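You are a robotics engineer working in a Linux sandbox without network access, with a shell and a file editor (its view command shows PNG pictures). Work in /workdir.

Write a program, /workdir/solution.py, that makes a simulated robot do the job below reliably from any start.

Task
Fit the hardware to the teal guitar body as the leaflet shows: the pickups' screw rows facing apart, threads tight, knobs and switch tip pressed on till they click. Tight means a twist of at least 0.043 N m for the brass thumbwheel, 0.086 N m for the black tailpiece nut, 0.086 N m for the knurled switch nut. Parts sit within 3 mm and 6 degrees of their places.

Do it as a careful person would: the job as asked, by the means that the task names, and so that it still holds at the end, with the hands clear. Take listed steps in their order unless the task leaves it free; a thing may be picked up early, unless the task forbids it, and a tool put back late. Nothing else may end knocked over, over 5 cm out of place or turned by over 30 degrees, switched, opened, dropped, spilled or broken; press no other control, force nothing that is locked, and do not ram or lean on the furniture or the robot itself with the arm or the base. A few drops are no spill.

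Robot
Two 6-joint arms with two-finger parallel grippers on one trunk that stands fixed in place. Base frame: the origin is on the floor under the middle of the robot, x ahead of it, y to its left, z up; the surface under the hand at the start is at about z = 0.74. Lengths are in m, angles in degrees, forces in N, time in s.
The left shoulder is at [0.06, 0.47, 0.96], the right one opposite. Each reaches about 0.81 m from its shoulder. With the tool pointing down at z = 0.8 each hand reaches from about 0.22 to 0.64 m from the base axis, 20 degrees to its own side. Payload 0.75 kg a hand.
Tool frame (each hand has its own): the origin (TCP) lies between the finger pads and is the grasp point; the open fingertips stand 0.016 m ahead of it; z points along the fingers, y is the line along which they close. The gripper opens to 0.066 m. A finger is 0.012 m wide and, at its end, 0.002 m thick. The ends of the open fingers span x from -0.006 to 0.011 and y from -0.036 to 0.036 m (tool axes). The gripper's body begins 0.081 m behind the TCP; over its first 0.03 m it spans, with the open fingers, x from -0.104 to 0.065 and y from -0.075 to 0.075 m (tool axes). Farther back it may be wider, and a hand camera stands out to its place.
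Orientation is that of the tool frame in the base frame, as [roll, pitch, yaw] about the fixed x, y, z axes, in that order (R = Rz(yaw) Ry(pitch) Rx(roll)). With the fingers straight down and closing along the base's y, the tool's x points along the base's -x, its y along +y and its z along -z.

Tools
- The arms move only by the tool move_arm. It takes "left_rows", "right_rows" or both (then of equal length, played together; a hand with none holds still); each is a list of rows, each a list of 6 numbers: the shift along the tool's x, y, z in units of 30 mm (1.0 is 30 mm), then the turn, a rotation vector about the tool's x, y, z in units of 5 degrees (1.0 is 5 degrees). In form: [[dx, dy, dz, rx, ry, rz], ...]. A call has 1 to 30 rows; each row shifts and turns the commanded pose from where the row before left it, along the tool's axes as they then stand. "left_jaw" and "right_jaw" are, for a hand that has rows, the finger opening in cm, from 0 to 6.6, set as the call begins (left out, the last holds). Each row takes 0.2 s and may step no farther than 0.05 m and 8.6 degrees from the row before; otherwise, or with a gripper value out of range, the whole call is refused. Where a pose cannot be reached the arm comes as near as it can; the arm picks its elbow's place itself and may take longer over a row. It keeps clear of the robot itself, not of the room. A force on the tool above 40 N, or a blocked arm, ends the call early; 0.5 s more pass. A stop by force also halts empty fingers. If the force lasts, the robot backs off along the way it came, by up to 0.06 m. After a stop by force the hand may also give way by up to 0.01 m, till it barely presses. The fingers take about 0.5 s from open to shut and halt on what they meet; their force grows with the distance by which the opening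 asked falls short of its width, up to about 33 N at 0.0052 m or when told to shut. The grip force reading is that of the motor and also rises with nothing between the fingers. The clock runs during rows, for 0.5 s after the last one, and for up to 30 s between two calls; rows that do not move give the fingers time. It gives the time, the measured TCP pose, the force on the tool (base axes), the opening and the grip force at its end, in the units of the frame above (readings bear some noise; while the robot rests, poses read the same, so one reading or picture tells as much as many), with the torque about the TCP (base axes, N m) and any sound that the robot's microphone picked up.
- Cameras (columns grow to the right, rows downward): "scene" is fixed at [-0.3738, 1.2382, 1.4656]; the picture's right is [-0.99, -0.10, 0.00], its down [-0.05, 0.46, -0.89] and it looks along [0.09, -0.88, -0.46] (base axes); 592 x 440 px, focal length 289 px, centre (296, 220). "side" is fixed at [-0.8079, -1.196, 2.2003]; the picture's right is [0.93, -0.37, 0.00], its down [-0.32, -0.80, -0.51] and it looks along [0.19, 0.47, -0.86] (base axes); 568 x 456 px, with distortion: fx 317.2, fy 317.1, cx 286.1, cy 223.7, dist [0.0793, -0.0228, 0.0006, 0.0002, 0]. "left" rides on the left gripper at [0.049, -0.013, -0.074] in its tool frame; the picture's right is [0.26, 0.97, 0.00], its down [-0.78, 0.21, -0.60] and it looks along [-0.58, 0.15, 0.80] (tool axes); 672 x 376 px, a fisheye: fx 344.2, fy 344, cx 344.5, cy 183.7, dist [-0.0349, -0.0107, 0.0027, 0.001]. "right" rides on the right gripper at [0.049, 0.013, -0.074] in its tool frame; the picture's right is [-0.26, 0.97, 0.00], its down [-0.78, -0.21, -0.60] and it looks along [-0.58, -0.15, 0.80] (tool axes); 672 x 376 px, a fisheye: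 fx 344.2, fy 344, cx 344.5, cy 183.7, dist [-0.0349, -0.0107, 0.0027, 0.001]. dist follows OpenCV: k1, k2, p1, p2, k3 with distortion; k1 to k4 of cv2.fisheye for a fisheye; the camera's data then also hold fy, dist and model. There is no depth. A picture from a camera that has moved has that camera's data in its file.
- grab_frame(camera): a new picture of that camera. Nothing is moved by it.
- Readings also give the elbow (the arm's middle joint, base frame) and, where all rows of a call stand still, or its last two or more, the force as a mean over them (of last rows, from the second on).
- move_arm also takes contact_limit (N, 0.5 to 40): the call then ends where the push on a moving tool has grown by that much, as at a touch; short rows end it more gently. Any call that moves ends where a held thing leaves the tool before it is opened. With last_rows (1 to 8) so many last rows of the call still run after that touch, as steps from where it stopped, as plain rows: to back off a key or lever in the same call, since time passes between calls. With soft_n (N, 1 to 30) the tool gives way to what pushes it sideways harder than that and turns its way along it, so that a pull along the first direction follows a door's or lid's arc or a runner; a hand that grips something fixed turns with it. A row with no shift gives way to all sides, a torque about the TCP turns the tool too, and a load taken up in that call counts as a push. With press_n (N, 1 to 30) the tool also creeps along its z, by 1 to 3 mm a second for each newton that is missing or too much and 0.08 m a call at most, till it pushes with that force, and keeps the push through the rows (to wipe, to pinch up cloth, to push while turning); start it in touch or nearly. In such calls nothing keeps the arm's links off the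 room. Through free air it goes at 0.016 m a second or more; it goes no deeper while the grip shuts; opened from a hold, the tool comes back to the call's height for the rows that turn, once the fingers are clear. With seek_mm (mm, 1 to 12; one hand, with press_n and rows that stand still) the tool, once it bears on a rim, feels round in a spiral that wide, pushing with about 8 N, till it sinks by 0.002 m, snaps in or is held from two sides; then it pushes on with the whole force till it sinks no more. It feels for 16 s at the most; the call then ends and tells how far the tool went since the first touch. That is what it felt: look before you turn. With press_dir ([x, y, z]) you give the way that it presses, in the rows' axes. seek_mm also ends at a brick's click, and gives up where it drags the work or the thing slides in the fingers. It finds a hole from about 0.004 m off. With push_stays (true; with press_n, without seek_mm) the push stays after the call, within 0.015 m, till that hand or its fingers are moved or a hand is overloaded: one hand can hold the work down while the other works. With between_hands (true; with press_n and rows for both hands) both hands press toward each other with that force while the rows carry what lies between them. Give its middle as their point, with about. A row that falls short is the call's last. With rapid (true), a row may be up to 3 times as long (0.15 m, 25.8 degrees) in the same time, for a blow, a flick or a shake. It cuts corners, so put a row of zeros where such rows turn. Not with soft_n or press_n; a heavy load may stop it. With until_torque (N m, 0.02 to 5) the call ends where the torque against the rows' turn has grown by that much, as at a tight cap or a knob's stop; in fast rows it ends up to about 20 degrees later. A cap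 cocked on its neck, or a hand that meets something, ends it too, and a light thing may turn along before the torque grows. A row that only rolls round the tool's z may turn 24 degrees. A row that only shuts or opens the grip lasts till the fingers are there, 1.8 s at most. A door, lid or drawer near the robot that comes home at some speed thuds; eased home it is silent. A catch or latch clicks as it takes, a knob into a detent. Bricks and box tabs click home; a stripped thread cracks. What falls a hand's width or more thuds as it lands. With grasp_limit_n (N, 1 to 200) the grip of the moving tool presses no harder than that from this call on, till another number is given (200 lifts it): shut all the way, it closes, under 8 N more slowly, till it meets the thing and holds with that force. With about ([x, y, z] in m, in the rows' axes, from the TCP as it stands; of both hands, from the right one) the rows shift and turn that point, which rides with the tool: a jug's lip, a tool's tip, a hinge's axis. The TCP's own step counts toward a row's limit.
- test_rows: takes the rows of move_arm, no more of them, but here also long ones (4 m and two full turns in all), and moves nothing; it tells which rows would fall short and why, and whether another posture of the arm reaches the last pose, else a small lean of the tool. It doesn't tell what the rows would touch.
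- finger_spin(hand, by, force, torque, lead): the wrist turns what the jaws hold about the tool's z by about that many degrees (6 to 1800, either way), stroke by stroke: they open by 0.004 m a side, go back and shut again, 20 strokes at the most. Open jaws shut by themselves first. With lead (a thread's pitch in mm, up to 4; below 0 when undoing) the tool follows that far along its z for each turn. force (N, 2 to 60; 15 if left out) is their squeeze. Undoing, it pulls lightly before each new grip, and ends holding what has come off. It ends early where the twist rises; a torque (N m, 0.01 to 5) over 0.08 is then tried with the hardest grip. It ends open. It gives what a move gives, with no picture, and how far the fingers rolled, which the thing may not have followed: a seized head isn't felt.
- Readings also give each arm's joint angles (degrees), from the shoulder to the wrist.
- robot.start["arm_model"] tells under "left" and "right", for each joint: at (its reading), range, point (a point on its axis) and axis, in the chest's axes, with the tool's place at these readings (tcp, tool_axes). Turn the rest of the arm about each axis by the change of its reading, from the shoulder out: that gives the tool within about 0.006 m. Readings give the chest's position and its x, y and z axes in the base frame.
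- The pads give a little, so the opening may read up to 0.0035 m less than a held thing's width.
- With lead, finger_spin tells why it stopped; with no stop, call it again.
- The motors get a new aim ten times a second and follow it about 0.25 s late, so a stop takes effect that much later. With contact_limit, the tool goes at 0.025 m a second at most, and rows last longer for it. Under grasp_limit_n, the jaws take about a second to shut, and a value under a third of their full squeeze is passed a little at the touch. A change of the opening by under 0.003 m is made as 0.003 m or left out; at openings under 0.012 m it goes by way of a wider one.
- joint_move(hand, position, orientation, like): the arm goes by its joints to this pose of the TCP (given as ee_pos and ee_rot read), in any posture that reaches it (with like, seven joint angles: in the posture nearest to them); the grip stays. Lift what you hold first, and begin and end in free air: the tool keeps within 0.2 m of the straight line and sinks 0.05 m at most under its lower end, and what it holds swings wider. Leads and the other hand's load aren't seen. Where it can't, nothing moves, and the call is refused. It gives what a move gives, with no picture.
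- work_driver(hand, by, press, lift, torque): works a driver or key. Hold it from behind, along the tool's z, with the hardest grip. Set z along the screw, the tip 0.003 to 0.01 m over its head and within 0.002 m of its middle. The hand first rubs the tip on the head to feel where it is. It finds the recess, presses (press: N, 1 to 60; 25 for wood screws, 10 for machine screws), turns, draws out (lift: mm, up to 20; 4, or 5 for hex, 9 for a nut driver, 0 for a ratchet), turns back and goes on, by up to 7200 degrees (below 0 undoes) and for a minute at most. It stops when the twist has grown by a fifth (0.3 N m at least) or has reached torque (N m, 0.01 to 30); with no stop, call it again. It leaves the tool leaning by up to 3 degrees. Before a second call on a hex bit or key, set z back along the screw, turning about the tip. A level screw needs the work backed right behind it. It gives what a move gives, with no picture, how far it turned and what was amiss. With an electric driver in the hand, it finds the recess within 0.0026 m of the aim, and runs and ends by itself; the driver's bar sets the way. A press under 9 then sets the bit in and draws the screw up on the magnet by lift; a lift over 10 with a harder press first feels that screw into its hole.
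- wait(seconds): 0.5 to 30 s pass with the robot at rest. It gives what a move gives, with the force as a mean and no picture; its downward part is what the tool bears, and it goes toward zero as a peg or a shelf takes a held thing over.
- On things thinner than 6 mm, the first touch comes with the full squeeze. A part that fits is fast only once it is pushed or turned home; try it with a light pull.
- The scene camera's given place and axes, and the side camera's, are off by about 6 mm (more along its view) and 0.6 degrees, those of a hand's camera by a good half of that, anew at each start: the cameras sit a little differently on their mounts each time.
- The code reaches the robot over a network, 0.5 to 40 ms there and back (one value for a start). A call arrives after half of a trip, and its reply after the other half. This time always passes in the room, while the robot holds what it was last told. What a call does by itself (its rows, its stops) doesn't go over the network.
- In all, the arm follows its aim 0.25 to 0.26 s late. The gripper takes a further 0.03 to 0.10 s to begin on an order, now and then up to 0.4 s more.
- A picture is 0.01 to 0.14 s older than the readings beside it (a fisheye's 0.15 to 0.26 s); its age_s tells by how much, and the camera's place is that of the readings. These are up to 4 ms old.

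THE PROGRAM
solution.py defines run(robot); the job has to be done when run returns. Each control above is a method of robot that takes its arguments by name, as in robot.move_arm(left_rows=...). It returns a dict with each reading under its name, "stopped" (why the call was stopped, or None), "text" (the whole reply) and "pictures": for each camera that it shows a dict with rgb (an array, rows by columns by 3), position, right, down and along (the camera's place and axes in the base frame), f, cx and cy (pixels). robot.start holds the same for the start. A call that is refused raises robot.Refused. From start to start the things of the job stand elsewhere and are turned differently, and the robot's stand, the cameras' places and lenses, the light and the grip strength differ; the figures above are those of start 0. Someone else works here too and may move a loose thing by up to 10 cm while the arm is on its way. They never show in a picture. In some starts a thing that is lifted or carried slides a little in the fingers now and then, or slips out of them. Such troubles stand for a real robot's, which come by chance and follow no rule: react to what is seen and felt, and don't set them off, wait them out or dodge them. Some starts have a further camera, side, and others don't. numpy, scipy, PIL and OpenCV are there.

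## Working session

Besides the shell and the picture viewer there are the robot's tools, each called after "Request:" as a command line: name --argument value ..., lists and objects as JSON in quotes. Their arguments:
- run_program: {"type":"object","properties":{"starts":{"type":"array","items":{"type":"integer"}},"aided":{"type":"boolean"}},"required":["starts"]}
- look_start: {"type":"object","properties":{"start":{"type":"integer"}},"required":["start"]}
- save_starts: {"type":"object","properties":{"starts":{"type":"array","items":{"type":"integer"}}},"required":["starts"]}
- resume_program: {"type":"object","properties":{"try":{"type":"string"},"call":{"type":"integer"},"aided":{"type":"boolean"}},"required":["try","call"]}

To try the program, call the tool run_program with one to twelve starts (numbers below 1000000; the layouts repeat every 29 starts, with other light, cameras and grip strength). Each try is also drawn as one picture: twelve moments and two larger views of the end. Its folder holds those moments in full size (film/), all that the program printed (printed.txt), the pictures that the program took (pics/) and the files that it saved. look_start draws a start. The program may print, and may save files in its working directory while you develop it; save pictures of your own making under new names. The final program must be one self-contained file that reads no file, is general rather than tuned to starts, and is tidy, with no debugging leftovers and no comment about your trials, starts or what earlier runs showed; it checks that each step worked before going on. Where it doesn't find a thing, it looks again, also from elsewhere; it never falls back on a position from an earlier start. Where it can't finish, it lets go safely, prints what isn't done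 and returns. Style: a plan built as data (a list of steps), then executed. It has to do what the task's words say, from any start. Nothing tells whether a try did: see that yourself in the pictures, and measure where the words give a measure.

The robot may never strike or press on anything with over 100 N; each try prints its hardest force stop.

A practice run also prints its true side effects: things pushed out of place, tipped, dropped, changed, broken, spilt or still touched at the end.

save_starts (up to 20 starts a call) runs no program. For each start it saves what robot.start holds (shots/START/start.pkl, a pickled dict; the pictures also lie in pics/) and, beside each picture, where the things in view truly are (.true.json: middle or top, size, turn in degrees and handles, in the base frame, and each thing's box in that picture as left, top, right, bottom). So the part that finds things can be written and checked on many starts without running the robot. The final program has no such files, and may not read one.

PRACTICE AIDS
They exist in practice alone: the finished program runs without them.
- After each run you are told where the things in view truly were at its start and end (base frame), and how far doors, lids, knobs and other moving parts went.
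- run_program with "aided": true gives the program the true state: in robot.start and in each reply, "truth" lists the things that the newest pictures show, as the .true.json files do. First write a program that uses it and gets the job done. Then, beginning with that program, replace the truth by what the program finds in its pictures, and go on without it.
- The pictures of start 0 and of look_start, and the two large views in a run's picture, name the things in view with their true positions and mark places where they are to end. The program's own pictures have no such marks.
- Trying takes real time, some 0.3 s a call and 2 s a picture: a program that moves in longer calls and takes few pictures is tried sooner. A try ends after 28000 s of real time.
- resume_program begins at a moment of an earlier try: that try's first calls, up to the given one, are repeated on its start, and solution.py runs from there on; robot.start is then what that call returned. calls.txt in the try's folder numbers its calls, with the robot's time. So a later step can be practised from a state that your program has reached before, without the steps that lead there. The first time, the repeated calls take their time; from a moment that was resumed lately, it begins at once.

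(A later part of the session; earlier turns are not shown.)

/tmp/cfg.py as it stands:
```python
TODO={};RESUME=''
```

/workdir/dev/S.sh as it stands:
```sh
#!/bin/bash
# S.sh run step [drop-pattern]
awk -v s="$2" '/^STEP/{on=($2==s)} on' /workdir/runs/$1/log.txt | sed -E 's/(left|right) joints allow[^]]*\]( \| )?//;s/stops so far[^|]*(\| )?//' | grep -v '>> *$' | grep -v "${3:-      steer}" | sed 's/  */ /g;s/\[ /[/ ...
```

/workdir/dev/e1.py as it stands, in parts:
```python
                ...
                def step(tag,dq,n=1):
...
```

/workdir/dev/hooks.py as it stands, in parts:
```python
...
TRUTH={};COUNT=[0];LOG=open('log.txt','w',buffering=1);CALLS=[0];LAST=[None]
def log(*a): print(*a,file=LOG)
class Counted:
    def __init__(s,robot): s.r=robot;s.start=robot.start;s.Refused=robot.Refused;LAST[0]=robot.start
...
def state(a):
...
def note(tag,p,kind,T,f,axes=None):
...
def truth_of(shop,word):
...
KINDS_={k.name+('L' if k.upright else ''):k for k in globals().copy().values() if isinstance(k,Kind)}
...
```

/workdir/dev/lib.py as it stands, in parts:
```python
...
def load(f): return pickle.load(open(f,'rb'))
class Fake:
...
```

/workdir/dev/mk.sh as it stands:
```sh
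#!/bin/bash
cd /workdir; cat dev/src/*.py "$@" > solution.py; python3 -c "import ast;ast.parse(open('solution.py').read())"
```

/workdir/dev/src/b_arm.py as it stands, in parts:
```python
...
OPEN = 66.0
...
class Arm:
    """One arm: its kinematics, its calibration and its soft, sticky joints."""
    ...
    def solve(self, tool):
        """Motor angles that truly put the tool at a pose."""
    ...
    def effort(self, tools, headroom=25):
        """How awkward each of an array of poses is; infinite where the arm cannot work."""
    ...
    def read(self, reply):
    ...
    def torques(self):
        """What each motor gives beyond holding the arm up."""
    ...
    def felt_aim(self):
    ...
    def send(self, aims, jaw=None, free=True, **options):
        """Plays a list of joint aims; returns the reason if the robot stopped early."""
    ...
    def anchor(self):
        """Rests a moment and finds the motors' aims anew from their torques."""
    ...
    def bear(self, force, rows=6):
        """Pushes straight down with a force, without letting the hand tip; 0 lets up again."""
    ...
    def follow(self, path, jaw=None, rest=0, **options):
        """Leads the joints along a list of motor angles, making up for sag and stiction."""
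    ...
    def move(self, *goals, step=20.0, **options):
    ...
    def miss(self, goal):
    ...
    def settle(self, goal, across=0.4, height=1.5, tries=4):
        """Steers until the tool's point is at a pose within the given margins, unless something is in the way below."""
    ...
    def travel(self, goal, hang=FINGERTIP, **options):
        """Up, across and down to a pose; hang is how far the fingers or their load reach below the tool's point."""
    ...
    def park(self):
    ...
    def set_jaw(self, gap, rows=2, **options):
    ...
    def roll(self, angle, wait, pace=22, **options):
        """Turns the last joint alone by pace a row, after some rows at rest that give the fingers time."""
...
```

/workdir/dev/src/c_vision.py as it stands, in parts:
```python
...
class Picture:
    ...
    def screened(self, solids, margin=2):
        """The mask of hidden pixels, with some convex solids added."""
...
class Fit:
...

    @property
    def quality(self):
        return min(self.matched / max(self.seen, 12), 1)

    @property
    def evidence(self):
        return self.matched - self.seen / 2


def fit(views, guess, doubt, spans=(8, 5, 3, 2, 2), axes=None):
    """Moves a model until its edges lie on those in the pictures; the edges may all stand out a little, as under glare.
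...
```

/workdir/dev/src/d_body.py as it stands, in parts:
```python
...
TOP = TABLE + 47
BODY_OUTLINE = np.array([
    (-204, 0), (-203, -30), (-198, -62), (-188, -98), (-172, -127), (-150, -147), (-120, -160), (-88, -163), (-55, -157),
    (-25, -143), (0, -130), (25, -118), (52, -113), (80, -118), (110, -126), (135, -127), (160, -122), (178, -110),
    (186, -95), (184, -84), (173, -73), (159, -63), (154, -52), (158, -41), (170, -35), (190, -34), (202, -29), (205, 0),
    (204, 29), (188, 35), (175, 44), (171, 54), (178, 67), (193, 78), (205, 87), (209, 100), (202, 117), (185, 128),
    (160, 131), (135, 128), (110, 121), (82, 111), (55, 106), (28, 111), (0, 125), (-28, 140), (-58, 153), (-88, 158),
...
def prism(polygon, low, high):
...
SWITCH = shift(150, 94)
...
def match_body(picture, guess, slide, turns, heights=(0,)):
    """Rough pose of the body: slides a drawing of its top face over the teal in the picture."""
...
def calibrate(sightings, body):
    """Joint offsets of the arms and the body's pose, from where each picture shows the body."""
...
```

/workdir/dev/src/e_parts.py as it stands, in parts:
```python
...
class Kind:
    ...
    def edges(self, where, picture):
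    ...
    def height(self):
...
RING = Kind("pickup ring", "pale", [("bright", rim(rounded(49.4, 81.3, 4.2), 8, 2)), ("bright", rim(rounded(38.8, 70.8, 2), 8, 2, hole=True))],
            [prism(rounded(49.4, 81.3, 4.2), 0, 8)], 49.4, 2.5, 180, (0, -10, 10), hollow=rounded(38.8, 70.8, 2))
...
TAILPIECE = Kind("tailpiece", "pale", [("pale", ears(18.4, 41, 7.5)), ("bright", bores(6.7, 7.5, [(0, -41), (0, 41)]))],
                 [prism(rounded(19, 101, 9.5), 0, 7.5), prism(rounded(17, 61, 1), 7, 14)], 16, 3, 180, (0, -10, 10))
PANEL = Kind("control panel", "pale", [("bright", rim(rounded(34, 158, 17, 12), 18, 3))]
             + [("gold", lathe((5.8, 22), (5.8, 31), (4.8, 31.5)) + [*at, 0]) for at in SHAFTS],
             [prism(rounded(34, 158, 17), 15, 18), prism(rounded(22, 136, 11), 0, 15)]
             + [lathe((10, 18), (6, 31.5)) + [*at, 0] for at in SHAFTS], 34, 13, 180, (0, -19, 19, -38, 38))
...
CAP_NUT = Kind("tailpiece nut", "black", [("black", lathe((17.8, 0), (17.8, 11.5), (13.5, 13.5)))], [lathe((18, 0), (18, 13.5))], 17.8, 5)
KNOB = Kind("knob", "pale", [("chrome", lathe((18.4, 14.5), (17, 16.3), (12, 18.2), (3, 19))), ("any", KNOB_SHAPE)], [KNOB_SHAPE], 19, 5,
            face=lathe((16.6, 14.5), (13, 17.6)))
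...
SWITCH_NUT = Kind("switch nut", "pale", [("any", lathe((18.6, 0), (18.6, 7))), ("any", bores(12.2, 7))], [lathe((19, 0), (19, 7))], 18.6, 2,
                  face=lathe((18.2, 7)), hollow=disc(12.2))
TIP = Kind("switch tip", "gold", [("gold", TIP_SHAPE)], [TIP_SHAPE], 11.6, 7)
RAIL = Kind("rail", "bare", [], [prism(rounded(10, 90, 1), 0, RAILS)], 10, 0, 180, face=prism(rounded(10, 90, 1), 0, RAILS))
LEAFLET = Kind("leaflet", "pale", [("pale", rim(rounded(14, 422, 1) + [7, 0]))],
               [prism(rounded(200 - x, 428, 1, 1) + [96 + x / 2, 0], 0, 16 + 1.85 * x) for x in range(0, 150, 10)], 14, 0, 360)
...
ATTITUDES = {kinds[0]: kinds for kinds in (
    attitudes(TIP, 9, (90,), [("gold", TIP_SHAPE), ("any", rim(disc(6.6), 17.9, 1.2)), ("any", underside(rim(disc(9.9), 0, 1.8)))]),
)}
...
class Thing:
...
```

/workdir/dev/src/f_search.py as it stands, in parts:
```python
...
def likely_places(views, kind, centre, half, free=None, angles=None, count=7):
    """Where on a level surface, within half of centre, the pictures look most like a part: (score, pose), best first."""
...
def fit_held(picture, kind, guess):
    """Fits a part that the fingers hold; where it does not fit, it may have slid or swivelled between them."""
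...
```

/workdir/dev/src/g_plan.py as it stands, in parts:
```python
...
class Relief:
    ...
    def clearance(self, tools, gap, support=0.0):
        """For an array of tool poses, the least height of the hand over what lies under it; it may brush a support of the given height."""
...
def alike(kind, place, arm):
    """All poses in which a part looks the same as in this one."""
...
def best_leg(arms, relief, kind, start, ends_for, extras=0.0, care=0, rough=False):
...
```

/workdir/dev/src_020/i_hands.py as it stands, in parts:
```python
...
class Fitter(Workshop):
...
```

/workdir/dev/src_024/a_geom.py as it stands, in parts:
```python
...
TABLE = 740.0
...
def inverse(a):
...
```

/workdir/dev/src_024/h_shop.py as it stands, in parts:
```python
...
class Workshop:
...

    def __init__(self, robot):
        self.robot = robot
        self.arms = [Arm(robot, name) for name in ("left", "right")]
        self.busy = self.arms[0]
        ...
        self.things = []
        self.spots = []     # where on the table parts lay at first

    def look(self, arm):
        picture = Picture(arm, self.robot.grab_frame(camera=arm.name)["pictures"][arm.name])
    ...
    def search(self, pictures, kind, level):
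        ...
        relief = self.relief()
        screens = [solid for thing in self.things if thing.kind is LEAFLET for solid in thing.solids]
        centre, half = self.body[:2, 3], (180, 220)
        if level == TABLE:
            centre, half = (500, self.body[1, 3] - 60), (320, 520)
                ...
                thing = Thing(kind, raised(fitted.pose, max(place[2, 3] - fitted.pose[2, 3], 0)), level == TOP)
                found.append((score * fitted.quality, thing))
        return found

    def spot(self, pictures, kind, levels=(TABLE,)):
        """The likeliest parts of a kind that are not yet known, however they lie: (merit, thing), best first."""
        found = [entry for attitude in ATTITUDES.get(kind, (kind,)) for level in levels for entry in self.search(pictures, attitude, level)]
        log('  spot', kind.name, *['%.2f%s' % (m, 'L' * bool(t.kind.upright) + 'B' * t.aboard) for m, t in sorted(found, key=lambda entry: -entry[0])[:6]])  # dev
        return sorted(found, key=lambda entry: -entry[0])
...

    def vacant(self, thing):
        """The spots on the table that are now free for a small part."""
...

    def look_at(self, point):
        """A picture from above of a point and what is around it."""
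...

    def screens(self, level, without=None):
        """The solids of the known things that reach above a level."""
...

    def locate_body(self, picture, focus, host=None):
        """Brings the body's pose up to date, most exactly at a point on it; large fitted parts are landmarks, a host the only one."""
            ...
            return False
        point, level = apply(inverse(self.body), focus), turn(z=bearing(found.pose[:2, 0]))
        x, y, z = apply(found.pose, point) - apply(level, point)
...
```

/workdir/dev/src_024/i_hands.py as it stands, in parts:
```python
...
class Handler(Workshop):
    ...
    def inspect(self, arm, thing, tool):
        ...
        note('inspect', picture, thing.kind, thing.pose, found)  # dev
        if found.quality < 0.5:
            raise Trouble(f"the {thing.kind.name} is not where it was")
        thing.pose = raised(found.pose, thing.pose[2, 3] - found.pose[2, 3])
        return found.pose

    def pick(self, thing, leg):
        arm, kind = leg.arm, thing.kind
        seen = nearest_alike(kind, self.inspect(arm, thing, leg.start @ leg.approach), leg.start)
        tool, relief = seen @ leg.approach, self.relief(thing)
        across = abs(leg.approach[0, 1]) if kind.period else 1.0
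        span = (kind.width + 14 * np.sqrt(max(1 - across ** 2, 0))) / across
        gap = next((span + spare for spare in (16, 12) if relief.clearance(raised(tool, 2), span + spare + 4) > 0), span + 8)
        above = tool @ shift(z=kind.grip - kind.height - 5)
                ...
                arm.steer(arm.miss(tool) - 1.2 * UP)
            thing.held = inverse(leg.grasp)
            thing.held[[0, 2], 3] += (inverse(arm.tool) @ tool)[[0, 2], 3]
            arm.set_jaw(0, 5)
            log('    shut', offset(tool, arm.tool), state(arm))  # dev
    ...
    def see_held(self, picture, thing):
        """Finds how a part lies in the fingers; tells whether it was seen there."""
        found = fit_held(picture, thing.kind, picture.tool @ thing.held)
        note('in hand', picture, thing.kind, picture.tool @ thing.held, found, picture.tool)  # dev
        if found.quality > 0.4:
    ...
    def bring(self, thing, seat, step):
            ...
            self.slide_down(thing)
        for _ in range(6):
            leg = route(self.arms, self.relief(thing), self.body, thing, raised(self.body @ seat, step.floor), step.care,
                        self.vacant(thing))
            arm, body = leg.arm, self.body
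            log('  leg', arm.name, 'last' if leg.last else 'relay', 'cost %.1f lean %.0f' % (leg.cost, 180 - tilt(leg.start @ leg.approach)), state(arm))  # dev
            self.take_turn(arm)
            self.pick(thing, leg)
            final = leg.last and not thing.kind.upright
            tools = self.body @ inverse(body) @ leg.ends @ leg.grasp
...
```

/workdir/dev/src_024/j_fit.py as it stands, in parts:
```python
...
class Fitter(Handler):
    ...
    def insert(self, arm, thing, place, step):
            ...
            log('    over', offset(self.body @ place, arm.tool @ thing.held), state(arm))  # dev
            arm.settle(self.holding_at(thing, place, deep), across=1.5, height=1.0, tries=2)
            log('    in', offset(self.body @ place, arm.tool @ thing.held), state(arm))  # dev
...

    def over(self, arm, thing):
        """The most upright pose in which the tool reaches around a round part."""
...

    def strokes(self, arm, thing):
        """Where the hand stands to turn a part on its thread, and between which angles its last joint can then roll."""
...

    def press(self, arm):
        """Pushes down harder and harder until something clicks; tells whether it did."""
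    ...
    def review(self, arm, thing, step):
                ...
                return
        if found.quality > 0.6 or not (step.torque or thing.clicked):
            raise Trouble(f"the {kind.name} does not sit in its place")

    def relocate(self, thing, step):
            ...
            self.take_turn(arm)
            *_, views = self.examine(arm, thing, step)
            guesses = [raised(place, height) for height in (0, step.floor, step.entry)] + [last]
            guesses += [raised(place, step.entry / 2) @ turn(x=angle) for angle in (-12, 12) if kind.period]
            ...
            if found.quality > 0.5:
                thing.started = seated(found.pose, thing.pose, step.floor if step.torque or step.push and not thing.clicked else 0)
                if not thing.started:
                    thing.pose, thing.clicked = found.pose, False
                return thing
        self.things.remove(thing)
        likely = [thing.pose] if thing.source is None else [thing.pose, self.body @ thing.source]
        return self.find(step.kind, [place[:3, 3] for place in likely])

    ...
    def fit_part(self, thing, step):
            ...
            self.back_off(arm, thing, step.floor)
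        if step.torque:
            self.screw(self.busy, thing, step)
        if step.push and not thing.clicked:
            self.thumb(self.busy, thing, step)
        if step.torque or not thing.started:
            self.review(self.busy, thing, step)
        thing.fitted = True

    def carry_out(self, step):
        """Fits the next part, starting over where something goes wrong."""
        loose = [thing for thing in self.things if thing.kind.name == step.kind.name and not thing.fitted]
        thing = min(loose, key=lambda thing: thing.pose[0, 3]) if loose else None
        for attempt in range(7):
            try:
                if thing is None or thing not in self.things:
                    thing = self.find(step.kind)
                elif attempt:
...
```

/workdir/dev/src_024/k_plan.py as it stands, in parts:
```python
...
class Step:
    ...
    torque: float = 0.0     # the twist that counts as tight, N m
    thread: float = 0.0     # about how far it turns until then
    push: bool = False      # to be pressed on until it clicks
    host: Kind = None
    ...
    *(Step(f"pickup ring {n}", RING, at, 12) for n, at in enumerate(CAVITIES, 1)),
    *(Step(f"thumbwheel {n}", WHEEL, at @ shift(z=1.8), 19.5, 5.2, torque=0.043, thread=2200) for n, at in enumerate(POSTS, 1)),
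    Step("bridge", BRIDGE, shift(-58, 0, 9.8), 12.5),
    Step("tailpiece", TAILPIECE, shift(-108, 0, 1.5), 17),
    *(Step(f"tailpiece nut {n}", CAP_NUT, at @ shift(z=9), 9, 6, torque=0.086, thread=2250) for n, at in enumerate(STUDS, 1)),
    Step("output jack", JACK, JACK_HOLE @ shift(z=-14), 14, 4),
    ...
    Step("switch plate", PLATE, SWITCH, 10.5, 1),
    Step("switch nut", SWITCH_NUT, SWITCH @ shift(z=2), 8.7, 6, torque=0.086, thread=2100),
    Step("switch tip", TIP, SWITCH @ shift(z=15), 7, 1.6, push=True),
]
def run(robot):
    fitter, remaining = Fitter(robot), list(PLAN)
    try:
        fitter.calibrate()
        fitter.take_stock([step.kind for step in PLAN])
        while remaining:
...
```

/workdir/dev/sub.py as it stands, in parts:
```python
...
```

```bash
cd /workdir && sed -i 's/\.upright/.righted/g' dev/src/*.py dev/hooks.py dev/v.py dev/w.py dev/p1.py dev/p3.py dev/b1.py && PYTHONPATH=dev python3 - <<'EOF'
from sub import sub
# ---------------- workshop
sub('h','''    def __init__(self, robot):
        self.robot = robot
''','''    def __init__(self, robot, parts):
        self.robot, self.parts = robot, parts
''')
sub('h','''        self.spots = []     # where on the table parts lay at first
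''','''        self.spots = []     # where on the table parts lay at first
        self.misses = []    # things that turned out not to be where they seemed
''')
sub('h','''        screens = [solid for thing in self.things if thing.kind is LEAFLET for solid in thing.solids]
        centre, half = self.body[:2, 3], (180, 220)
''','''        screens = self.screens(level) + [apply(self.body, solid) for solid in FIXTURES]
        centre, half = self.body[:2, 3], (180, 220)
''')
sub('h','''                found.append((score * fitted.quality, thing))
''','''                misses = sum(miss.kind is kind and apart(miss.pose, thing.pose) < 15 for miss in self.misses)
                found.append((score * fitted.quality * 0.7 ** misses, thing))
''')
s=open('dev/src/h_shop.py').read()
a=s.index('    def spot(self');b=s.index('    def vacant(self')
s=s[:a]+'''    def spot(self, pictures, attitudes, levels=(TABLE,), likely=()):
        """The parts in some attitudes that are not yet known, preferably near some likely points: (merit, thing), best first."""
        found = [(merit * (0.7 if likely and min(apart(thing.pose, place) for place in likely) > 130 else 1), thing)
                 for kind in attitudes for level in levels for merit, thing in self.search(pictures, kind, level)]
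        log('  spot', attitudes[0].name, *['%.2f%s' % (m, 'L' * attitudes.index(t.kind) + 'B' * t.aboard) for m, t in sorted(found, key=lambda entry: -entry[0])[:6]])  # dev
        return sorted(found, key=lambda entry: -entry[0])

    def take_stock(self, aside=0):
        """Surveys the bench and lists anew the parts that lie on it, the largest first; returns the pictures."""
        pictures = self.survey_bench(aside)
        self.things = [thing for thing in self.things if thing.aboard or thing.kind in (LEAFLET, RAIL)]
        if not self.things:
            views = [(picture, picture.screened([apply(self.body, prism(BODY_OUTLINE, -40, 0))])) for picture in pictures]
            places = likely_places(views, LEAFLET, np.array([700, self.body[1, 3], TABLE]), (90, 220), angles=np.arange(-10, 10.1, 1))
            self.things.append(Thing(LEAFLET, places[0][1] if places else self.body @ shift(0, 185, TABLE - TOP) @ turn(z=90)))
        for kind in sorted(dict.fromkeys(self.parts), key=lambda kind: (kind is KNOB, -kind.radius)):
            missing = self.parts.count(kind) - sum(thing.kind.name == kind.name for thing in self.things)
            if missing:
                found = self.spot(pictures, ATTITUDES[TIP] if kind is TIP else [kind])
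                self.things += [thing for merit, thing in found[:missing] if merit > 0.3]
        self.spots = self.spots or [thing.pose[:3, 3] * [1, 1, 0] + TABLE * UP for thing in self.things[1:] if thing.kind.height > 4]
        return pictures

    def loose(self, kind):
        """The nearest known part of a kind that is not yet fitted, if there is one."""
        things = [thing for thing in self.things if thing.kind.name == kind.name and not thing.fitted]
        return min(things, key=lambda thing: thing.pose[0, 3], default=None)

'''+s[b:]
a=s.index('    def look_at(self');b=s.index('    def screens(self')
s=s[:a]+'''    def look_at(self, point, aside):
        """A picture from above of a point and what is around it."""
        pictures = self.survey(self.nearer_arm(point), [point[:2]], 230 + np.clip(point[2] - TABLE, 0, 47), aside)
        for picture in pictures:
            self.locate_body(picture, point)
        return pictures

    def find(self, kind, likely=()):
        """Looks for one more part of a kind: around some likely places, over the body, and then all over the bench from several sides."""
        def discover(pictures, least):
            for merit, thing in self.spot(pictures, ATTITUDES.get(kind, [kind]), (TABLE, TOP), likely)[:1]:
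                if merit > least:
                    self.things.append(thing)
                    return thing
            return None

        corners = [self.body @ shift(x, y) for x in (-110, 90) for y in (-60, 60)]
        pictures = []
        for aside, place in [*itertools.product((0, 70, -70), likely), *itertools.product((0,), corners)]:
            pictures += self.look_at(place[:3, 3], aside)
            if thing := pictures and discover(pictures, 0.45):
                return thing
        for aside in (0, 50, -50):
            bench = self.take_stock(aside)
            if thing := self.loose(kind) or discover(pictures + bench, 0.22):
                return thing
        raise Hopeless(f"a {kind.name} is nowhere to be seen")

'''+s[b:]
a=s.index('    def locate_body(self');b=s.index("        point, level = apply(inverse(self.body), focus)")
s=s[:a]+'''    def landmarks(self, picture, kinds):
        """Views of the fitted parts of some kinds, as features of the body."""
        def edges_of(thing):
            seat = inverse(self.body) @ thing.pose
            return lambda body, _: thing.kind.edges(body @ seat, picture)
        return [(*self.view_of(picture, thing), edges_of(thing)) for thing in self.things if thing.fitted and thing.kind in kinds]

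    def locate_body(self, picture, focus, host=None):
        """Brings the body's pose up to date, most exactly at a point on it; a fitted host has the last word."""
        views = [(picture, picture.screened(self.screens(TOP), 4), body_edges), *self.landmarks(picture, (RING, TAILPIECE, CAP_NUT, PANEL))]
        found = fit(views, self.body, (2, 2, 0.8, 0.15, 0.15, 0.6), (10, 6, 4, 3, 2))
        for guess in (lambda: self.body, lambda: match_body(picture, self.body, 105, range(-18, 19, 3))):
            if found.quality < 0.6 and found.seen > 25:
                wider = fit(views, guess(), (8, 8, 0.8, 0.15, 0.15, 3), (30, 22, 14, 10, 6, 4, 3, 2))
                found = wider if wider.matched > found.matched + 15 and wider.quality > 0.55 else found
        log('    body', offset(self.body, found.pose), found.matched, found.seen)  # dev
        if host:
            refined = fit(self.landmarks(picture, (host,)), found.pose if found.sound else self.body, (1.5, 1.5, 0.8, 0.15, 0.15, 0.4), (8, 5, 3, 2))
            found = refined if refined.sound else found
            log('    host', offset(self.body, refined.pose), refined.matched, refined.seen)  # dev
        if not found.sound:
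            return False
'''+s[b:]
open('dev/src/h_shop.py','w').write(s)
sub('c','''    @property
    def evidence(self):''','''    @property
    def sound(self):
        return self.matched >= 25 and self.quality >= 0.5 or self.matched >= 14 and self.quality >= 0.7

    @property
    def evidence(self):''')

# ---------------- hands
sub('i','''        if found.quality < 0.5:
            raise Trouble(f"the {thing.kind.name} is not where it was")''','''        if found.quality < 0.5:
            self.misses.append(Thing(thing.kind, thing.pose))
            raise Trouble(f"the {thing.kind.name} is not where it was")''')
sub('i','''    def pick(self, thing, leg):
        arm, kind = leg.arm, thing.kind
        seen = nearest_alike(kind, self.inspect(arm, thing, leg.start @ leg.approach), leg.start)
''','''    def pick(self, thing, leg, seen):
        """Takes a part that was seen at a pose; a round one is taken anew if it has slid off the middle of the pads."""
        arm, kind = leg.arm, thing.kind
''')
sub('i','''            thing.held = inverse(leg.grasp)
            thing.held[[0, 2], 3] += (inverse(arm.tool) @ tool)[[0, 2], 3]
''','''            thing.held = thing.taken = shift(*(inverse(arm.tool) @ tool)[:3, 3] * [1, 0, 1]) @ inverse(leg.grasp)
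''')
sub('i','''        found = fit_held(picture, thing.kind, picture.tool @ thing.held)
        note('in hand', picture, thing.kind, picture.tool @ thing.held, found, picture.tool)  # dev''','''        found = fit_held(picture, thing.kind, picture.tool @ thing.taken)
        note('in hand', picture, thing.kind, picture.tool @ thing.taken, found, picture.tool)  # dev''')
sub('i','''        for _ in range(6):
            leg = route(self.arms, self.relief(thing), self.body, thing, raised(self.body @ seat, step.floor), step.care,
                        self.vacant(thing))
            arm, body = leg.arm, self.body
''','''        for _ in range(10):
            leg = route(self.arms, self.relief(thing), self.body, thing, raised(self.body @ seat, step.floor), step.care,
                        self.vacant(thing))
            arm, body, kind = leg.arm, self.body, thing.kind
''')
sub('i','''            self.pick(thing, leg)
''','''            seen = nearest_alike(kind, self.inspect(arm, thing, leg.start @ leg.approach), leg.start)
            if thing.kind is not kind or abs(offset(leg.start, seen)[[0, 1, 5]]).max() > 12 or np.isinf(arm.effort(seen @ leg.approach, 0)):
                continue
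            self.pick(thing, leg, seen)
''')
EOF
grep -n "thing.kind.righted" dev/src/i_hands.py
```

```text
145:            final = leg.last and not thing.kind.righted
153:                thing.kind, frame = thing.kind.righted
```

```bash
cd /workdir && PYTHONPATH=dev python3 - <<'EOF'
from sub import sub
s=open('dev/src/j_fit.py').read()
a=s.index("            arm.settle(self.holding_at(thing, place, deep), across=1.5");b=s.index("    def over(self")
s=s[:a]+'''            arm.settle(self.holding_at(thing, place, deep), across=1.5, height=1.0)
            log('    in', offset(self.body @ place, arm.tool @ thing.held), state(arm))  # dev
            self.check_grip(arm, thing)
            if self.height(arm, thing, place) > (step.entry + deep) / 2:
                self.look(arm)  # dev
                if not arm.send([arm.aim] * 2, press_n=4, seek_mm=2 + attempt, press_dir=(-arm.tool[2, :3]).tolist()):
                    arm.anchor()
                log('    seek', offset(self.body @ place, arm.tool @ thing.held), state(arm))  # dev
                arm.bear(0, 2)
                self.check_grip(arm, thing)
            if self.height(arm, thing, place) < step.entry - 1:
                arm.settle(self.holding_at(thing, place, step.floor - 0.5), across=2.5, height=1.0, tries=3)
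                log('    down', offset(self.body @ place, arm.tool @ thing.held), state(arm))  # dev
                arm.anchor()
                self.check_grip(arm, thing)
            if self.entered(arm, thing, place, step):
                return
        raise Trouble(f"the {thing.kind.name} would not go into its place")

    def entered(self, arm, thing, place, step):
        """Whether a held part has gone in. A nut goes in too little to tell, so it is turned onto its thread and given a light pull."""
        if apart(arm.tool @ thing.held, self.body @ place) > 3.5:
            return False
        if step.torque and step.entry - step.floor < 4:
            axis = shift(*(arm.tool @ thing.held)[:3, 3])
            tools = np.array([raised(axis @ turn(z=-angle), -1.5) @ inverse(axis) @ arm.tool for angle in range(7, 141, 7)])
            tools = tools[np.isfinite(arm.effort(tools, 0)).cumprod() > 0]
            tools = tools[:next(CATCH)]  # dev
            if len(tools) >= 0:
                arm.follow([arm.solve(tool)[0] for tool in tools], free=False)
                level = arm.tool[2, 3]
                log('    turned', 7 * len(tools), offset(self.body @ place, arm.tool @ thing.held), state(arm))  # dev
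                arm.bear(-4, 4)
                log('    pulled', offset(self.body @ place, arm.tool @ thing.held), state(arm))  # dev
                self.check_grip(arm, thing)
                if arm.tool[2, 3] > level + 4:
                    return False
                arm.bear(0, 2)
                thing.turned = 7.0 * len(tools) + 1
                return True
        return self.height(arm, thing, place) < step.floor + min(4, (step.entry - step.floor) * 0.6)

'''+s[b:]
a=s.index("    def strokes(self");b=s.index("    def press(self")
s=s[:a]+'''    def stance(self, arm, thing, rise):
        """Where the hand stands to turn a part, how far it may be off in height, and between which angles its last joint can roll."""
        kind, relief, tool = thing.kind, self.relief(thing), raised(self.over(arm, thing), rise)
        angles = np.arange(-156, 157, 3) * -arm.side
        tools = np.array([tool @ turn(z=arm.side * (angle - arm.solve(tool)[0][5])) for angle in angles])
        room = np.min([relief.clearance(tools @ shift(x=back), kind.width + spare, thing.pose[2, 3] + 1)
                       for spare in (0, 8) for back in (0, -3)], axis=0)
        runs = ndimage.label(ndimage.binary_erosion(room > 0, iterations=2, border_value=1) & (abs(tools[:, 2, 1]) < 0.14))[0]
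        if not runs.any():
            raise Hopeless(f"there is no room to turn the {kind.name}")
        run = np.flatnonzero(runs == np.bincount(runs)[1:].argmax() + 1)
        centre = shift(*-3 * tools[run, :3, 0].mean(0)) @ tools[run[len(run) // 2]]
        return centre, np.clip(room[run].min() - 1.5, 1.4, 2.4), angles[run[-1]], angles[run[0]]

    def strokes(self, arm, thing, step, rise):
        """Turns a part stroke by stroke, gripping it by rise over its deepest grip; yields each stroke's angle and whether it met the twist."""
        kind = thing.kind
        centre, leeway, start, end = self.stance(arm, thing, rise)
        log('    strokes', start, end, 'lean %.0f' % (180 - tilt(centre)), 'rise', rise, 'leeway %.1f' % leeway)  # dev
        above = centre @ shift(z=kind.grip + rise - kind.height - step.floor * max(1 - thing.turned / step.thread, 0) - 4)
        arm.move(above, jaw=kind.width + 9)
        arm.settle(above, across=1.2, height=3, tries=2)
        arm.settle(centre, across=1.0, height=leeway - 0.4)
        arm.roll(start, 0, until_torque=0.15)
        while True:
            arm.settle(centre, across=2, height=leeway, tries=5)
            if np.linalg.norm(arm.miss(centre)) > 4.5:
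                raise Trouble(f"the fingers did not get around the {kind.name}")
            before, slow = arm.joints[5], thing.turned + abs(end - start) > 0.8 * step.thread
            stopped = arm.roll(end, 4, 8 if slow else 20, jaw=0, until_torque=1.25 * step.torque, free=False)
            stroke, tight = abs(arm.joints[5] - before), bool(stopped) and "torque" in stopped
            thing.turned += stroke * self.gripping(arm, kind)
            log('    stroke', round(thing.turned), 'T' * tight, -arm.miss(centre), arm.torques()[5].round(2), state(arm))  # dev
            yield stroke / min(abs(end - start), 55), tight
            arm.roll(start, 2, jaw=kind.width + 8, until_torque=0.15)

    def screw(self, arm, thing, step):
        """Runs a part down its thread with a high grip, then tightens it with a deep one till the twist has risen in three strokes running."""
        kind, firm = thing.kind, 0
        if thing.turned < 0.7 * step.thread:
            for _, tight in self.strokes(arm, thing, step, step.high_grip):
                if tight or thing.turned > 0.8 * step.thread or not self.gripping(arm, kind):
                    break
            arm.set_jaw(kind.width + 8)
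            self.back_off(arm, thing, step.floor * max(1 - thing.turned / step.thread, 0))
        for share, tight in self.strokes(arm, thing, step, 0):
            firm = (firm + 1 if share < 0.72 else 1) if tight else 0
            if not self.gripping(arm, kind) or thing.turned > 1.7 * step.thread and not firm:
                thing.turned, thing.spins = 0.0, self.gripping(arm, kind)
                raise Trouble(f"the {kind.name} is not on its thread")
            if firm == 3:
                break
        arm.set_jaw(kind.width + 8)
        self.back_off(arm, thing)

'''+s[b:]
open('dev/src/j_fit.py','w').write(s)
sub('j','''            *_, views = self.examine(arm, thing, step)
''','''            if thing.turned:
                next(self.examine(arm, thing, step))
                thing.started = True
                return thing
            *_, views = self.examine(arm, thing, step)
''')
sub('j','''                thing.started = seated(found.pose, thing.pose, step.floor if step.torque or step.push and not thing.clicked else 0)
                if not thing.started:
                    thing.pose, thing.clicked = found.pose, False
''','''                if step.torque:
                    thing.started = apart(found.pose, thing.pose) < 5.5 and not thing.spins
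                else:
                    thing.started = seated(found.pose, thing.pose, step.floor if step.push and not thing.clicked else 0)
                if not thing.started:
                    thing.pose, thing.clicked, thing.spins = found.pose, False, False
''')
sub('j','''        return self.find(step.kind, [place[:3, 3] for place in likely])''','''        return self.find(step.kind, likely)''')
sub('j','''        loose = [thing for thing in self.things if thing.kind.name == step.kind.name and not thing.fitted]
        thing = min(loose, key=lambda thing: thing.pose[0, 3]) if loose else None
        for attempt in range(7):
            try:
                if thing is None or thing not in self.things:
                    thing = self.find(step.kind)''','''        thing = self.loose(step.kind)
        for attempt in range(10):
            try:
                if thing not in self.things:
                    thing = self.find(step.kind)''')
sub('j','''        if found.quality > 0.6 or not (step.torque or thing.clicked):
''','''        if found.quality > 0.6 or not (step.torque or thing.clicked):
            thing.turned = 0.0
''')
sub('k','''    thread: float = 0.0     # about how far it turns until then
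''','''    thread: float = 2160.0  # about how far it turns until then
    high_grip: float = 2.5  # how much higher it is gripped while it runs down its thread
''')
sub('k',', torque=0.043, thread=2200)',', torque=0.043)')
sub('k',', torque=0.086, thread=2250)',', torque=0.086, high_grip=4.5)')
sub('k',', torque=0.086, thread=2100)',', torque=0.086)')
sub('k','''TIP, SWITCH @ shift(z=15), 7, 1.6, push=True)''','''TIP, shift(z=13), 7, 1.6, push=True, host=SWITCH_NUT)''')
sub('k','''    fitter, remaining = Fitter(robot), list(PLAN)''','''    fitter, remaining = Fitter(robot, [step.kind for step in PLAN]), list(PLAN)''')
sub('k','''fitter.take_stock([step.kind for step in PLAN])''','''fitter.take_stock()''')
EOF
```

```text
(no output)
```

```bash
cd /workdir && PYTHONPATH=dev python3 - <<'EOF'
from sub import sub
sub('j','''        arm.roll(start, 0, until_torque=0.15)
        while True:
''','''        arm.roll(start, 0, until_torque=0.3)
        for _ in range(90):
''')
sub('j','''            arm.roll(start, 2, jaw=kind.width + 8, until_torque=0.15)
''','''            arm.roll(start, 2, jaw=kind.width + 8, until_torque=0.3)
        raise Trouble(f"the {kind.name} does not turn")
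''')
sub('j','''            arm.set_jaw(kind.width + 8)
''','''            arm.set_jaw(kind.width + 8, 3)
''')
sub('j','''        arm.set_jaw(kind.width + 8)
''','''        arm.set_jaw(kind.width + 8, 3)
''')
sub('j','''        if found.quality > 0.6 or not (step.torque or thing.clicked):
''','''        if thing.turned < 0.9 * step.thread and (found.quality > 0.6 or not (step.torque or thing.clicked)):
''')
EOF
dev/S.sh 024_start47 15 | head -40; python3 - <<'EOF'
import pickle,glob
for run,word in(('024_start47','knob'),('024_start29','nut'),('024_start47','bridge'),('024_start36','wheel'),('024_start48','panel')):
    seen=set()
    for f in sorted(glob.glob(f'/workdir/runs/{run}/[0-9]*[lr].pkl')):
        d=pickle.load(open(f,'rb'))
        for t in d['truth'] or []:
            if t['name'].endswith(word) and t['tilt']>8:
                k=(t['name'],round(t['tilt']/10),tuple(round(c*50) for c in t['centre']))
                if k not in seen: seen.add(k);print(run,f[-8:],t['name'],t['centre'],t['tilt'],t['foot_top_z'])
EOF
```

```text
STEP 15 knob 4 t0
 leg right last cost 1.5 lean 12 t2304 #1585 gap 65.8 ff 0 F [14. 26. -2.] 
 inspect p457 knob [0. 0. 0. 0. 0. 0.] 0/42
TROUBLE the knob is not where it was t2309 #1587 gap 65.8 ff 0 F [-0. 0. 6.] 
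 body [0. 0. 0. 0. 0. -0.] 0 0
 spot knob 0.12 0.10
 body [-4.73 4.92 1.11 0.05 0.05 -0.43] 132 146
 body [-1.13 1.02 -0.44 0.01 0.02 0.4] 57 58
 body [-1.34 -1.05 2.86 -0.18 0.05 -0.61] 221 245
 body [1.74 1.87 1.01 0. -0.05 -0.45] 97 118
 spot knob 0.51B 0.47 0.23B 0.22 0.17B 0.12B
 leg left last cost 0.0 lean 0 t2326 #1601 gap 65.8 ff 0 F [12. -3. 0.] 
 body [0.41 3.5 0.12 0.01 0.01 -0.7] 8 49
 inspect p463 knob [0.1 0.1 0.9 0. 0.1 -0.] 35/41
 at [0.35 0.59 0.38 0.23 -0.61 -0.48] t2343 #1607 gap 34.9 ff 0 F [3. -1. 5.] 
 shut [-0.18 1.77 0.6 0.1 -0.61 -0.99] t2344 #1608 gap 19.6 ff 33 F [5. -3. 11.] 
 in hand p464 knob [2.9 -0.7 -4.8 1.5 3.6 -0.] 45/45
 at [-0.78 -0.57 -0.55 0.03 0.09 -0.25] t2349 #1613 gap 26.7 ff 0 F [6. -6. 1.] 
 shut [0.32 -0.25 0.15 0.12 0.09 -0.46] t2351 #1614 gap 19.1 ff 33 F [8. -7. 2.] 
 in hand p465 knob [-2.8 0.3 -0.8 0.1 0.1 -0.] 31/42
 #1616 >> stopped in row 8 (left hand): the held thing left the tool
TROUBLE the left arm was stopped on its way: stopped in row 8 (left hand): the held thing left the tool
 body [-2. -11.2 -0.26 0.05 -0.01 2.47] 96 202
 spot knob 0.51B 0.32B 0.28B 0.19B 0.19 0.16
 leg left last cost 0.0 lean 0 t2360 #1622 gap 66.0 ff 0 F [3. -2. -7.] 
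 body [14.17 -16.51 0.27 0.01 0.02 -9.] 29 135
 inspect p467 knob [0.5 -1.2 0.5 -0.1 0.1 -0.] 33/42
 at [0.15 0.45 0.19 0.29 -0.77 -0.1] t2366 #1626 gap 34.9 ff 0 F [1. -2. 5.] 
 shut [0.65 2.14 1.84 0.5 -0.62 -2.09] t2368 #1627 gap 23.6 ff 33 F [4. -3. 9.] 
TROUBLE the knob is not in the fingers t2368 #1627 gap 23.6 ff 33 F [4. -3. 9.] 
 body [-4.48 -10.97 -0.26 -0.02 -0.02 2.97] 49 137
 spot knob 0.50B 0.22B 0.20B 0.17 0.12B 0.12B
 leg left last cost 0.0 lean 0 t2374 #1632 gap 65.5 ff 0 F [-1. 1. -8.] 
 body [14.91 -16.82 0.24 0.01 0.02 -9.31] 32 138
 inspect p469 knob [0.6 -0.4 0.6 -0.1 0.1 -0.] 27/41
 at [-0.05 -0.15 -0.14 0.04 -0.56 -0.34] t2384 #1639 gap 34.5 ff 0 F [5. -5. 3.] 
 shut [0.09 2.45 0.41 0.07 -0.32 -2.03] t2385 #1640 gap 23.7 ff 33 F [-1. 0. 7.] 
TROUBLE the knob is not in the fingers t2385 #1640 gap 23.7 ff 33 F [-1. 0. 7.] 
 body [-5.2 -10.66 0.1 -0.04 -0.01 3.17] 45 138
 spot knob 0.49B 0.22B 0.17B 0.17B 0.15 0.11B
024_start29 090l.pkl black tailpiece nut [0.517, 0.112, 0.794] 180 [0.787, 0.801]
024_start29 095l.pkl black tailpiece nut [0.49, 0.14, 0.824] 180 [0.818, 0.831]
024_start29 099l.pkl black tailpiece nut [0.49, 0.138, 0.825] 173 [0.817, 0.833]
024_start29 101l.pkl black tailpiece nut [0.515, 0.11, 0.812] 174 [0.804, 0.82]
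024_start29 105l.pkl black tailpiece nut [0.492, 0.14, 0.823] 179 [0.816, 0.83]
024_start29 111l.pkl black tailpiece nut [0.515, 0.111, 0.8] 174 [0.792, 0.808]
024_start29 121l.pkl black tailpiece nut [0.516, 0.157, 0.796] 87 [0.784, 0.808]
024_start29 170r.pkl black tailpiece nut [0.423, -0.337, 0.77] 15 [0.76, 0.78]
024_start47 075l.pkl six-saddle bridge [0.463, 0.09, 0.811] 11 [0.796, 0.826]
024_start47 146l.pkl six-saddle bridge [0.462, 0.071, 0.794] 144 [0.784, 0.803]
024_start48 123r.pkl cream control panel [0.296, -0.321, 0.756] 71 [0.735, 0.777]
```

```bash
cd /workdir && python3 - <<'EOF'
s=open('dev/hooks.py').read()
a=s.index("KINDS_=")
s=s[:a]+'''KINDS_={key(k):k for k in [*globals().copy().values(),*sum(ATTITUDES.values(),[])] if isinstance(k,Kind)}
def save(shop,name):
    pickle.dump(dict(spots=shop.spots,body=shop.body,calls=CALLS[0],count=COUNT[0],arms=[{k:getattr(a,k) for k in('zero','base','mount','tint','aim','sense')} for a in shop.arms],
        things=[{**t.__dict__,'kind':key(t.kind)} for t in shop.things]),open(f'state_{name}.pk','wb'));log('== saved',name,'call',CALLS[0])
def restore(shop,f):
    d=pickle.load(open(f,'rb'));shop.body=d['body'];shop.spots=d.get('spots',[]);CALLS[0]=d['calls'];COUNT[0]=d['count']
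    for a,v in zip(shop.arms,d['arms']):a.__dict__.update(v)
    shop.things=[Thing(**{**t,'kind':KINDS_[t['kind']]}) for t in d['things']]
TRACE=open('trace.txt','w',buffering=1);_send=Arm.send
def traced(self,aims,jaw=None,free=True,**o):
    a0=self.aim;r=_send(self,aims,jaw,free,**o)
    print('#%d'%CALLS[0],self.name[0],len(aims),jaw,{k:v for k,v in o.items() if k!='press_dir'},'from',a0,'to',aims[-1] if len(aims) else '','q',self.joints,'felt',self.felt_aim(),'new',self.aim,'xyz',self.tool[:3,3],'F',np.round(self.reply[self.name+'_contact_force']),file=TRACE)
    return r
Arm.send=traced
'''
s=s.replace("def log(*a)","def key(k): return k.name if not k.righted else key(k.righted[0])+'L'\ndef log(*a)")
s=s.replace("kind.name+('L' if kind.righted else '')","key(kind)")
s=s.replace("def log(*a): print(*a,file=LOG)","def log(*a): print(*a,file=LOG)\nCATCH=itertools.repeat(20)")
open('dev/hooks.py','w').write(s)
for f in ('v','w','p1','p3','b1'):
    t=open(f'dev/{f}.py').read()
    t2=t.replace("KINDS_={k.name+('L' if k.righted else ''):k for k in globals().copy().values() if isinstance(k,Kind)}","key=lambda k:k.name if not k.righted else key(k.righted[0])+'L'\nKINDS_={key(k):k for k in [*globals().copy().values(),*sum(ATTITUDES.values(),[])] if isinstance(k,Kind)}")
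    print(f,t!=t2);open(f'dev/{f}.py','w').write(t2)
EOF
cat > dev/x7.py <<'EOF'
import traceback
def drop(s,step,lean,axis):
    """Takes a part, tilts it and lets it fall; then looks at it from several sides."""
    thing=s.loose(step.kind);k=thing.kind
    leg=best_leg(s.arms,s.relief(thing),k,thing.pose,lambda arm:alike(k,raised(thing.pose,60),arm))
    arm=leg.arm;s.take_turn(arm)
    seen=nearest_alike(k,s.inspect(arm,thing,leg.start@leg.approach),leg.start);s.pick(thing,leg,seen)
    spot=min(s.vacant(thing) or [seen[:3,3]],key=lambda p:np.linalg.norm(p-[400,-330*arm.side,740])) if k.radius<20 else seen[:3,3]
    here=arm.tool;best=None
    for a in (lean,lean-8,lean-16):
      for h in range(0,360,30):
        for sg in (1,-1):
            t=tool_pose(spot*[1,1,0]+[0,0,TABLE+75],h)@(turn(y=sg*a) if axis=='y' else turn(x=sg*a));e=arm.effort(t)
            if np.isfinite(e) and (best is None or e<best[0]):best=(e,t)
      if best:break
    arm.travel(best[1],s.hang(thing),rest=1);arm.set_jaw(OPEN,6);thing.pose,thing.held=arm.tool@thing.held,None
    log('  dropped',k.name,state(arm))
    for hd,d in((0,230),(60,230),(-60,230),(0,140),(90,140),(-90,140)):
        T=[t for t in LAST[0].get('truth') or [] if t['name'].endswith(k.name.split()[-1]) and t['centre'][2]<.775]
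        p=min((np.array(t['centre'])*1000 for t in T),key=lambda c:np.linalg.norm(c[:2]-thing.pose[:2,3])) if T and d<200 else thing.pose[:3,3]
        t=vantage(s.nearer_arm(p),np.r_[p[:2],TABLE],d,hd)
        if t is not None:
            a=s.nearer_arm(p);s.take_turn(a);a.travel(t,jaw=OPEN,rest=1);pic=s.look(a)
            log('   pic',pic.n,[(t['centre'],t['tilt'],t['yaw']) for t in LAST[0].get('truth') or [] if t['name'].endswith(k.name.split()[-1]) and t['tilt']>8])
    s.things.remove(thing)
    T=[t for t in LAST[0].get('truth') or [] if t['name'].endswith(k.name.split()[-1])]
    if T:
        c=min((np.array(t['centre'])*1000 for t in T),key=lambda c:np.linalg.norm(c[:2]-p[:2]))
        s.things.append(Thing(RAIL if k.radius>20 else SWITCH_NUT,shift(c[0],c[1],TABLE),fitted=True))
def run(robot):
    global CATCH
    s=Fitter(Counted(robot),[x.kind for x in PLAN]);n=int(os.getcwd().split('start')[-1])
    todo=TODO.get(n,range(len(PLAN)))
    if RESUME:restore(s,'/workdir/runs/'+RESUME);s.arms[0].anchor();s.arms[1].anchor();log('== saved stock')
    else:s.calibrate();s.take_stock();save(s,'stock')
    fails=[]
    for i in todo:
        if isinstance(i,tuple):
            log('DROP',i)
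            try:drop(s,PLAN[i[0]],*i[1:])
            except Exception as e:
                log('FAILED',i,traceback.format_exc())
                try:s.free_hand()
                except Exception:pass
                for t in s.things:t.held=None
            continue
        st=PLAN[i];log('STEP',i,st.title,'t%.0f'%s.busy.reply['t'])
        CATCH=itertools.chain([(0,3),(1,6),(2,10)][(n+i)%3] if EXPERIMENT else (),itertools.repeat(20))
        try:
            s.carry_out(st)
        except Exception as e:
            log('FAILED',i,e if isinstance(e,(Trouble,Hopeless)) else traceback.format_exc());fails.append(i)
            try:s.free_hand()
            except Exception:pass
            for t in s.things:t.held=None
            if len(fails)>2:break
        log('  truth',truth_of(s,st.kind.name.split()[-1]));save(s,i)
    for a in s.arms:a.park()
    log('END fails',fails,'t%.0f'%LAST[0].get('t',0))
EOF
cat > dev/go.sh <<'EOF'
#!/bin/bash
# go.sh TODO-dict [resume-file] [experiment]
cd /workdir; echo "TODO=$1;RESUME='$2';EXPERIMENT='$3'" > /tmp/cfg.py; dev/mk.sh dev/hooks.py /tmp/cfg.py dev/x7.py
EOF
cat dev/lib.py | head -40; cat dev/st.py
```

```text
v True
w True
p1 False
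p3 False
b1 True
import glob,pickle,sys
sys.path.insert(0,'/workdir/dev')
from mont import mont
log=lambda *a:None
exec(compile(''.join(open(f).read() for f in sorted(glob.glob('/workdir/dev/src/*.py'))),'/workdir/solution.py','exec'))
np.set_printoptions(precision=2,suppress=True,linewidth=200)
def load(f): return pickle.load(open(f,'rb'))
class Fake:
    def __init__(s,start): s.start=start
def dots(pic,edges,sc=1,im=None,col=(255,0,0),hid=False):
    if im is None:
        im=np.clip(pic.rgb,0,255).astype(np.uint8)
        if hid: im[pic.hidden>0,2]=140
        if sc!=1: im=cv2.resize(im,None,fx=sc,fy=sc,interpolation=cv2.INTER_CUBIC)
    for p in pic.project(edges[:,:3]):
        if np.all(abs(p)<2000):cv2.circle(im,tuple(np.round(((p+.5)*sc-.5)*16).astype(int)),8,col,-1,cv2.LINE_AA,4)
    return im
def getpic(f,cal=None):
    d=load(f);arm=Arm(Fake(d['read']),d['hand'])
    arm.zero,arm.base,arm.mount=cal['arms'][d['hand']] if cal else (d['zero'],d['base'],d['mount'])
    arm.tint=d.get('tint',arm.tint);p=Picture(arm,d['pic']);p.d=d;p.f=f;return p
def crop(p,X,half,sc,edges=None,gamma=1):
    c=p.project(np.array(X,float));x,y=np.round(c).astype(int)-half;M=np.array([[sc,0,-x*sc+(sc-1)/2],[0,sc,-y*sc+(sc-1)/2]],float)
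    im=cv2.warpAffine(((p.d['pic']['rgb']/255.)**gamma*255).astype(np.uint8),M,(int(2*half*sc),int(2*half*sc)),flags=cv2.INTER_CUBIC)
    if edges is not None:
        for q in p.project(edges[:,:3])@M[:,:2].T+M[:,2]:
            if abs(q).max()<3000:cv2.circle(im,tuple(np.round(q*16).astype(int)),10,(255,0,0),-1,cv2.LINE_AA,4)
    return im
from lib import *
import re
NAMES={'covered pickup':PICKUP,'cream pickup ring':RING,'six-saddle bridge':BRIDGE,'chrome tailpiece':TAILPIECE,'cream control panel':PANEL,'output jack':JACK,'round switch plate':PLATE,'black pickguard':GUARD,'brass thumbwheel':WHEEL,'black tailpiece nut':CAP_NUT,'chrome dome knob':KNOB}
def kind_of(t):
    n=t['name'];return NAMES.get(n) or (SWITCH_NUT if 'switch nut' in n else TIP if 'tip' in n else None)
def stock(run):
    d=load(run+'/state_stock.pk');fs=sorted(glob.glob(run+'/[0-9][0-9][0-9][lr].pkl'))[:d['count']]
    ps=[getpic(f) for f in fs[-17:]]
    T=[]
    for f in fs:
        for t in load(f).get('truth') or []:
            k=kind_of(t);c=np.array(t['centre'])*1000
            if k and not any(k is k2 and np.hypot(*(c-c2)[:2])<15 for k2,c2 in T):T.append((k,c))
    F=Fitter(Fake(ps[0].d['read']));F.body=d['body'];F.survey_bench=lambda aside=0:ps
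    return F,ps,T
if __name__=='__main__':
  import lib
  for run in sys.argv[1:]:
    F,ps,T=stock(run);o='';spot=F.spot
    def sp(pictures,kind,levels=(TABLE,)):
        global o
        r=spot(pictures,kind,levels);n=[x.kind for x in PLAN].count(kind);w=''
        for m,t in r[:n+1]:
            near=min(T,key=lambda e:np.hypot(*(e[1][:2]-t.pose[:2,3])));dist=np.hypot(*(near[1][:2]-t.pose[:2,3]))
            w+=' %.2f%s'%(m,'' if dist<14 and near[0] is kind else '(%s)'%near[0].name[-5:] if dist<14 else '?')
        if kind.radius<20:o+=' |'+kind.name.replace('tailpiece','cap').replace('switch','sw')[:7]+w
        return r
    F.spot=sp;F.take_stock([x.kind for x in PLAN]);print(run[5:].replace('_start','s'),len(T),len(F.things)-1,o,flush=True)
```

```bash
cd /workdir && python3 - <<'EOF'
s=open('dev/st.py').read()
s=s.replace("F=Fitter(Fake(ps[0].d['read']))","F=Fitter(Fake(ps[0].d['read']),[x.kind for x in PLAN])")
s=s.replace("def sp(pictures,kind,levels=(TABLE,)):","def sp(pictures,kinds,levels=(TABLE,)):").replace("r=spot(pictures,kind,levels);","kind=kinds[0];r=spot(pictures,kinds,levels);").replace("F.take_stock([x.kind for x in PLAN])","F.take_stock()")
open('dev/st.py','w').write(s)
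EOF
(time python3 dev/st.py runs/024_start29 runs/024_start32 runs/024_start34 runs/024_start36) > /tmp/a.txt 2>&1 & python3 dev/st.py runs/024_start43 runs/024_start47 runs/024_start48 runs/024_start55; wait; cat /tmp/a.txt
```

```text
024s43 20 20  |sw plat 0.80 0.34( jack) |output  0.60 0.10(knob) |thumbwh 0.88 0.79 0.21(h tip) |sw nut 0.65 0.20(knob) |cap nut 0.72 0.63 0.24? |sw tip 0.86 0.23 |knob 0.85 0.77 0.72 0.71 0.19?
024s47 20 20  |sw plat 0.55 0.27( jack) |output  0.61 0.11(knob) |thumbwh 0.90 0.81 0.16(h tip) |sw nut 0.76 0.24(knob) |cap nut 0.82 0.79 0.12? |sw tip 0.84 0.21 |knob 0.72 0.72 0.69 0.64 0.13?
024s48 20 20  |sw plat 0.60 0.15? |output  0.63 0.10(knob) |thumbwh 0.85 0.85 0.24(h tip) |sw nut 0.72 0.26(knob) |cap nut 0.79 0.76 0.12? |sw tip 0.84 0.41 |knob 0.84 0.70 0.69 0.41 0.12?
024s55 20 20  |sw plat 0.89 0.21? |output  0.59 0.10(knob) |thumbwh 0.82 0.61 0.20(h tip) |sw nut 0.90 0.29(knob) |cap nut 0.79 0.66 0.13? |sw tip 0.77 0.23 |knob 0.83 0.72 0.68 0.57 0.24?
024s29 20 20  |sw plat 0.93 0.21( jack) |output  0.61 0.10(knob) |thumbwh 0.88 0.87 0.29(h tip) |sw nut 0.70 0.22(knob) |cap nut 0.77 0.75 0.11? |sw tip 0.66 0.13 |knob 0.80 0.76 0.73 0.64 0.17?
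024s32 19 20  |sw plat 0.88 0.17( jack) |output  0.54 0.13(knob) |thumbwh 0.92 0.83 0.33? |sw nut 0.75 0.24(knob) |cap nut 0.85 0.76 0.12? |sw tip 0.70? 0.17? |knob 0.90 0.76 0.68 0.57 0.08?
024s34 20 20  |sw plat 0.91 0.26( jack) |output  0.60 0.13(knob) |thumbwh 0.92 0.90 0.22(h tip) |sw nut 0.80 0.25(knob) |cap nut 0.78 0.77 0.14? |sw tip 0.79 0.28 |knob 0.76 0.75 0.75 0.68 0.11?
024s36 19 20  |sw plat 0.85 0.16? |output  0.67 0.10(knob) |thumbwh 0.81 0.68 0.24? |sw nut 0.71 0.15(knob) |cap nut 0.79 0.72 0.11? |sw tip 0.78? 0.19? |knob 0.73 0.60 0.56 0.54 0.06?

real	2m18.625s
user	2m13.206s
sys	0m0.885s
```

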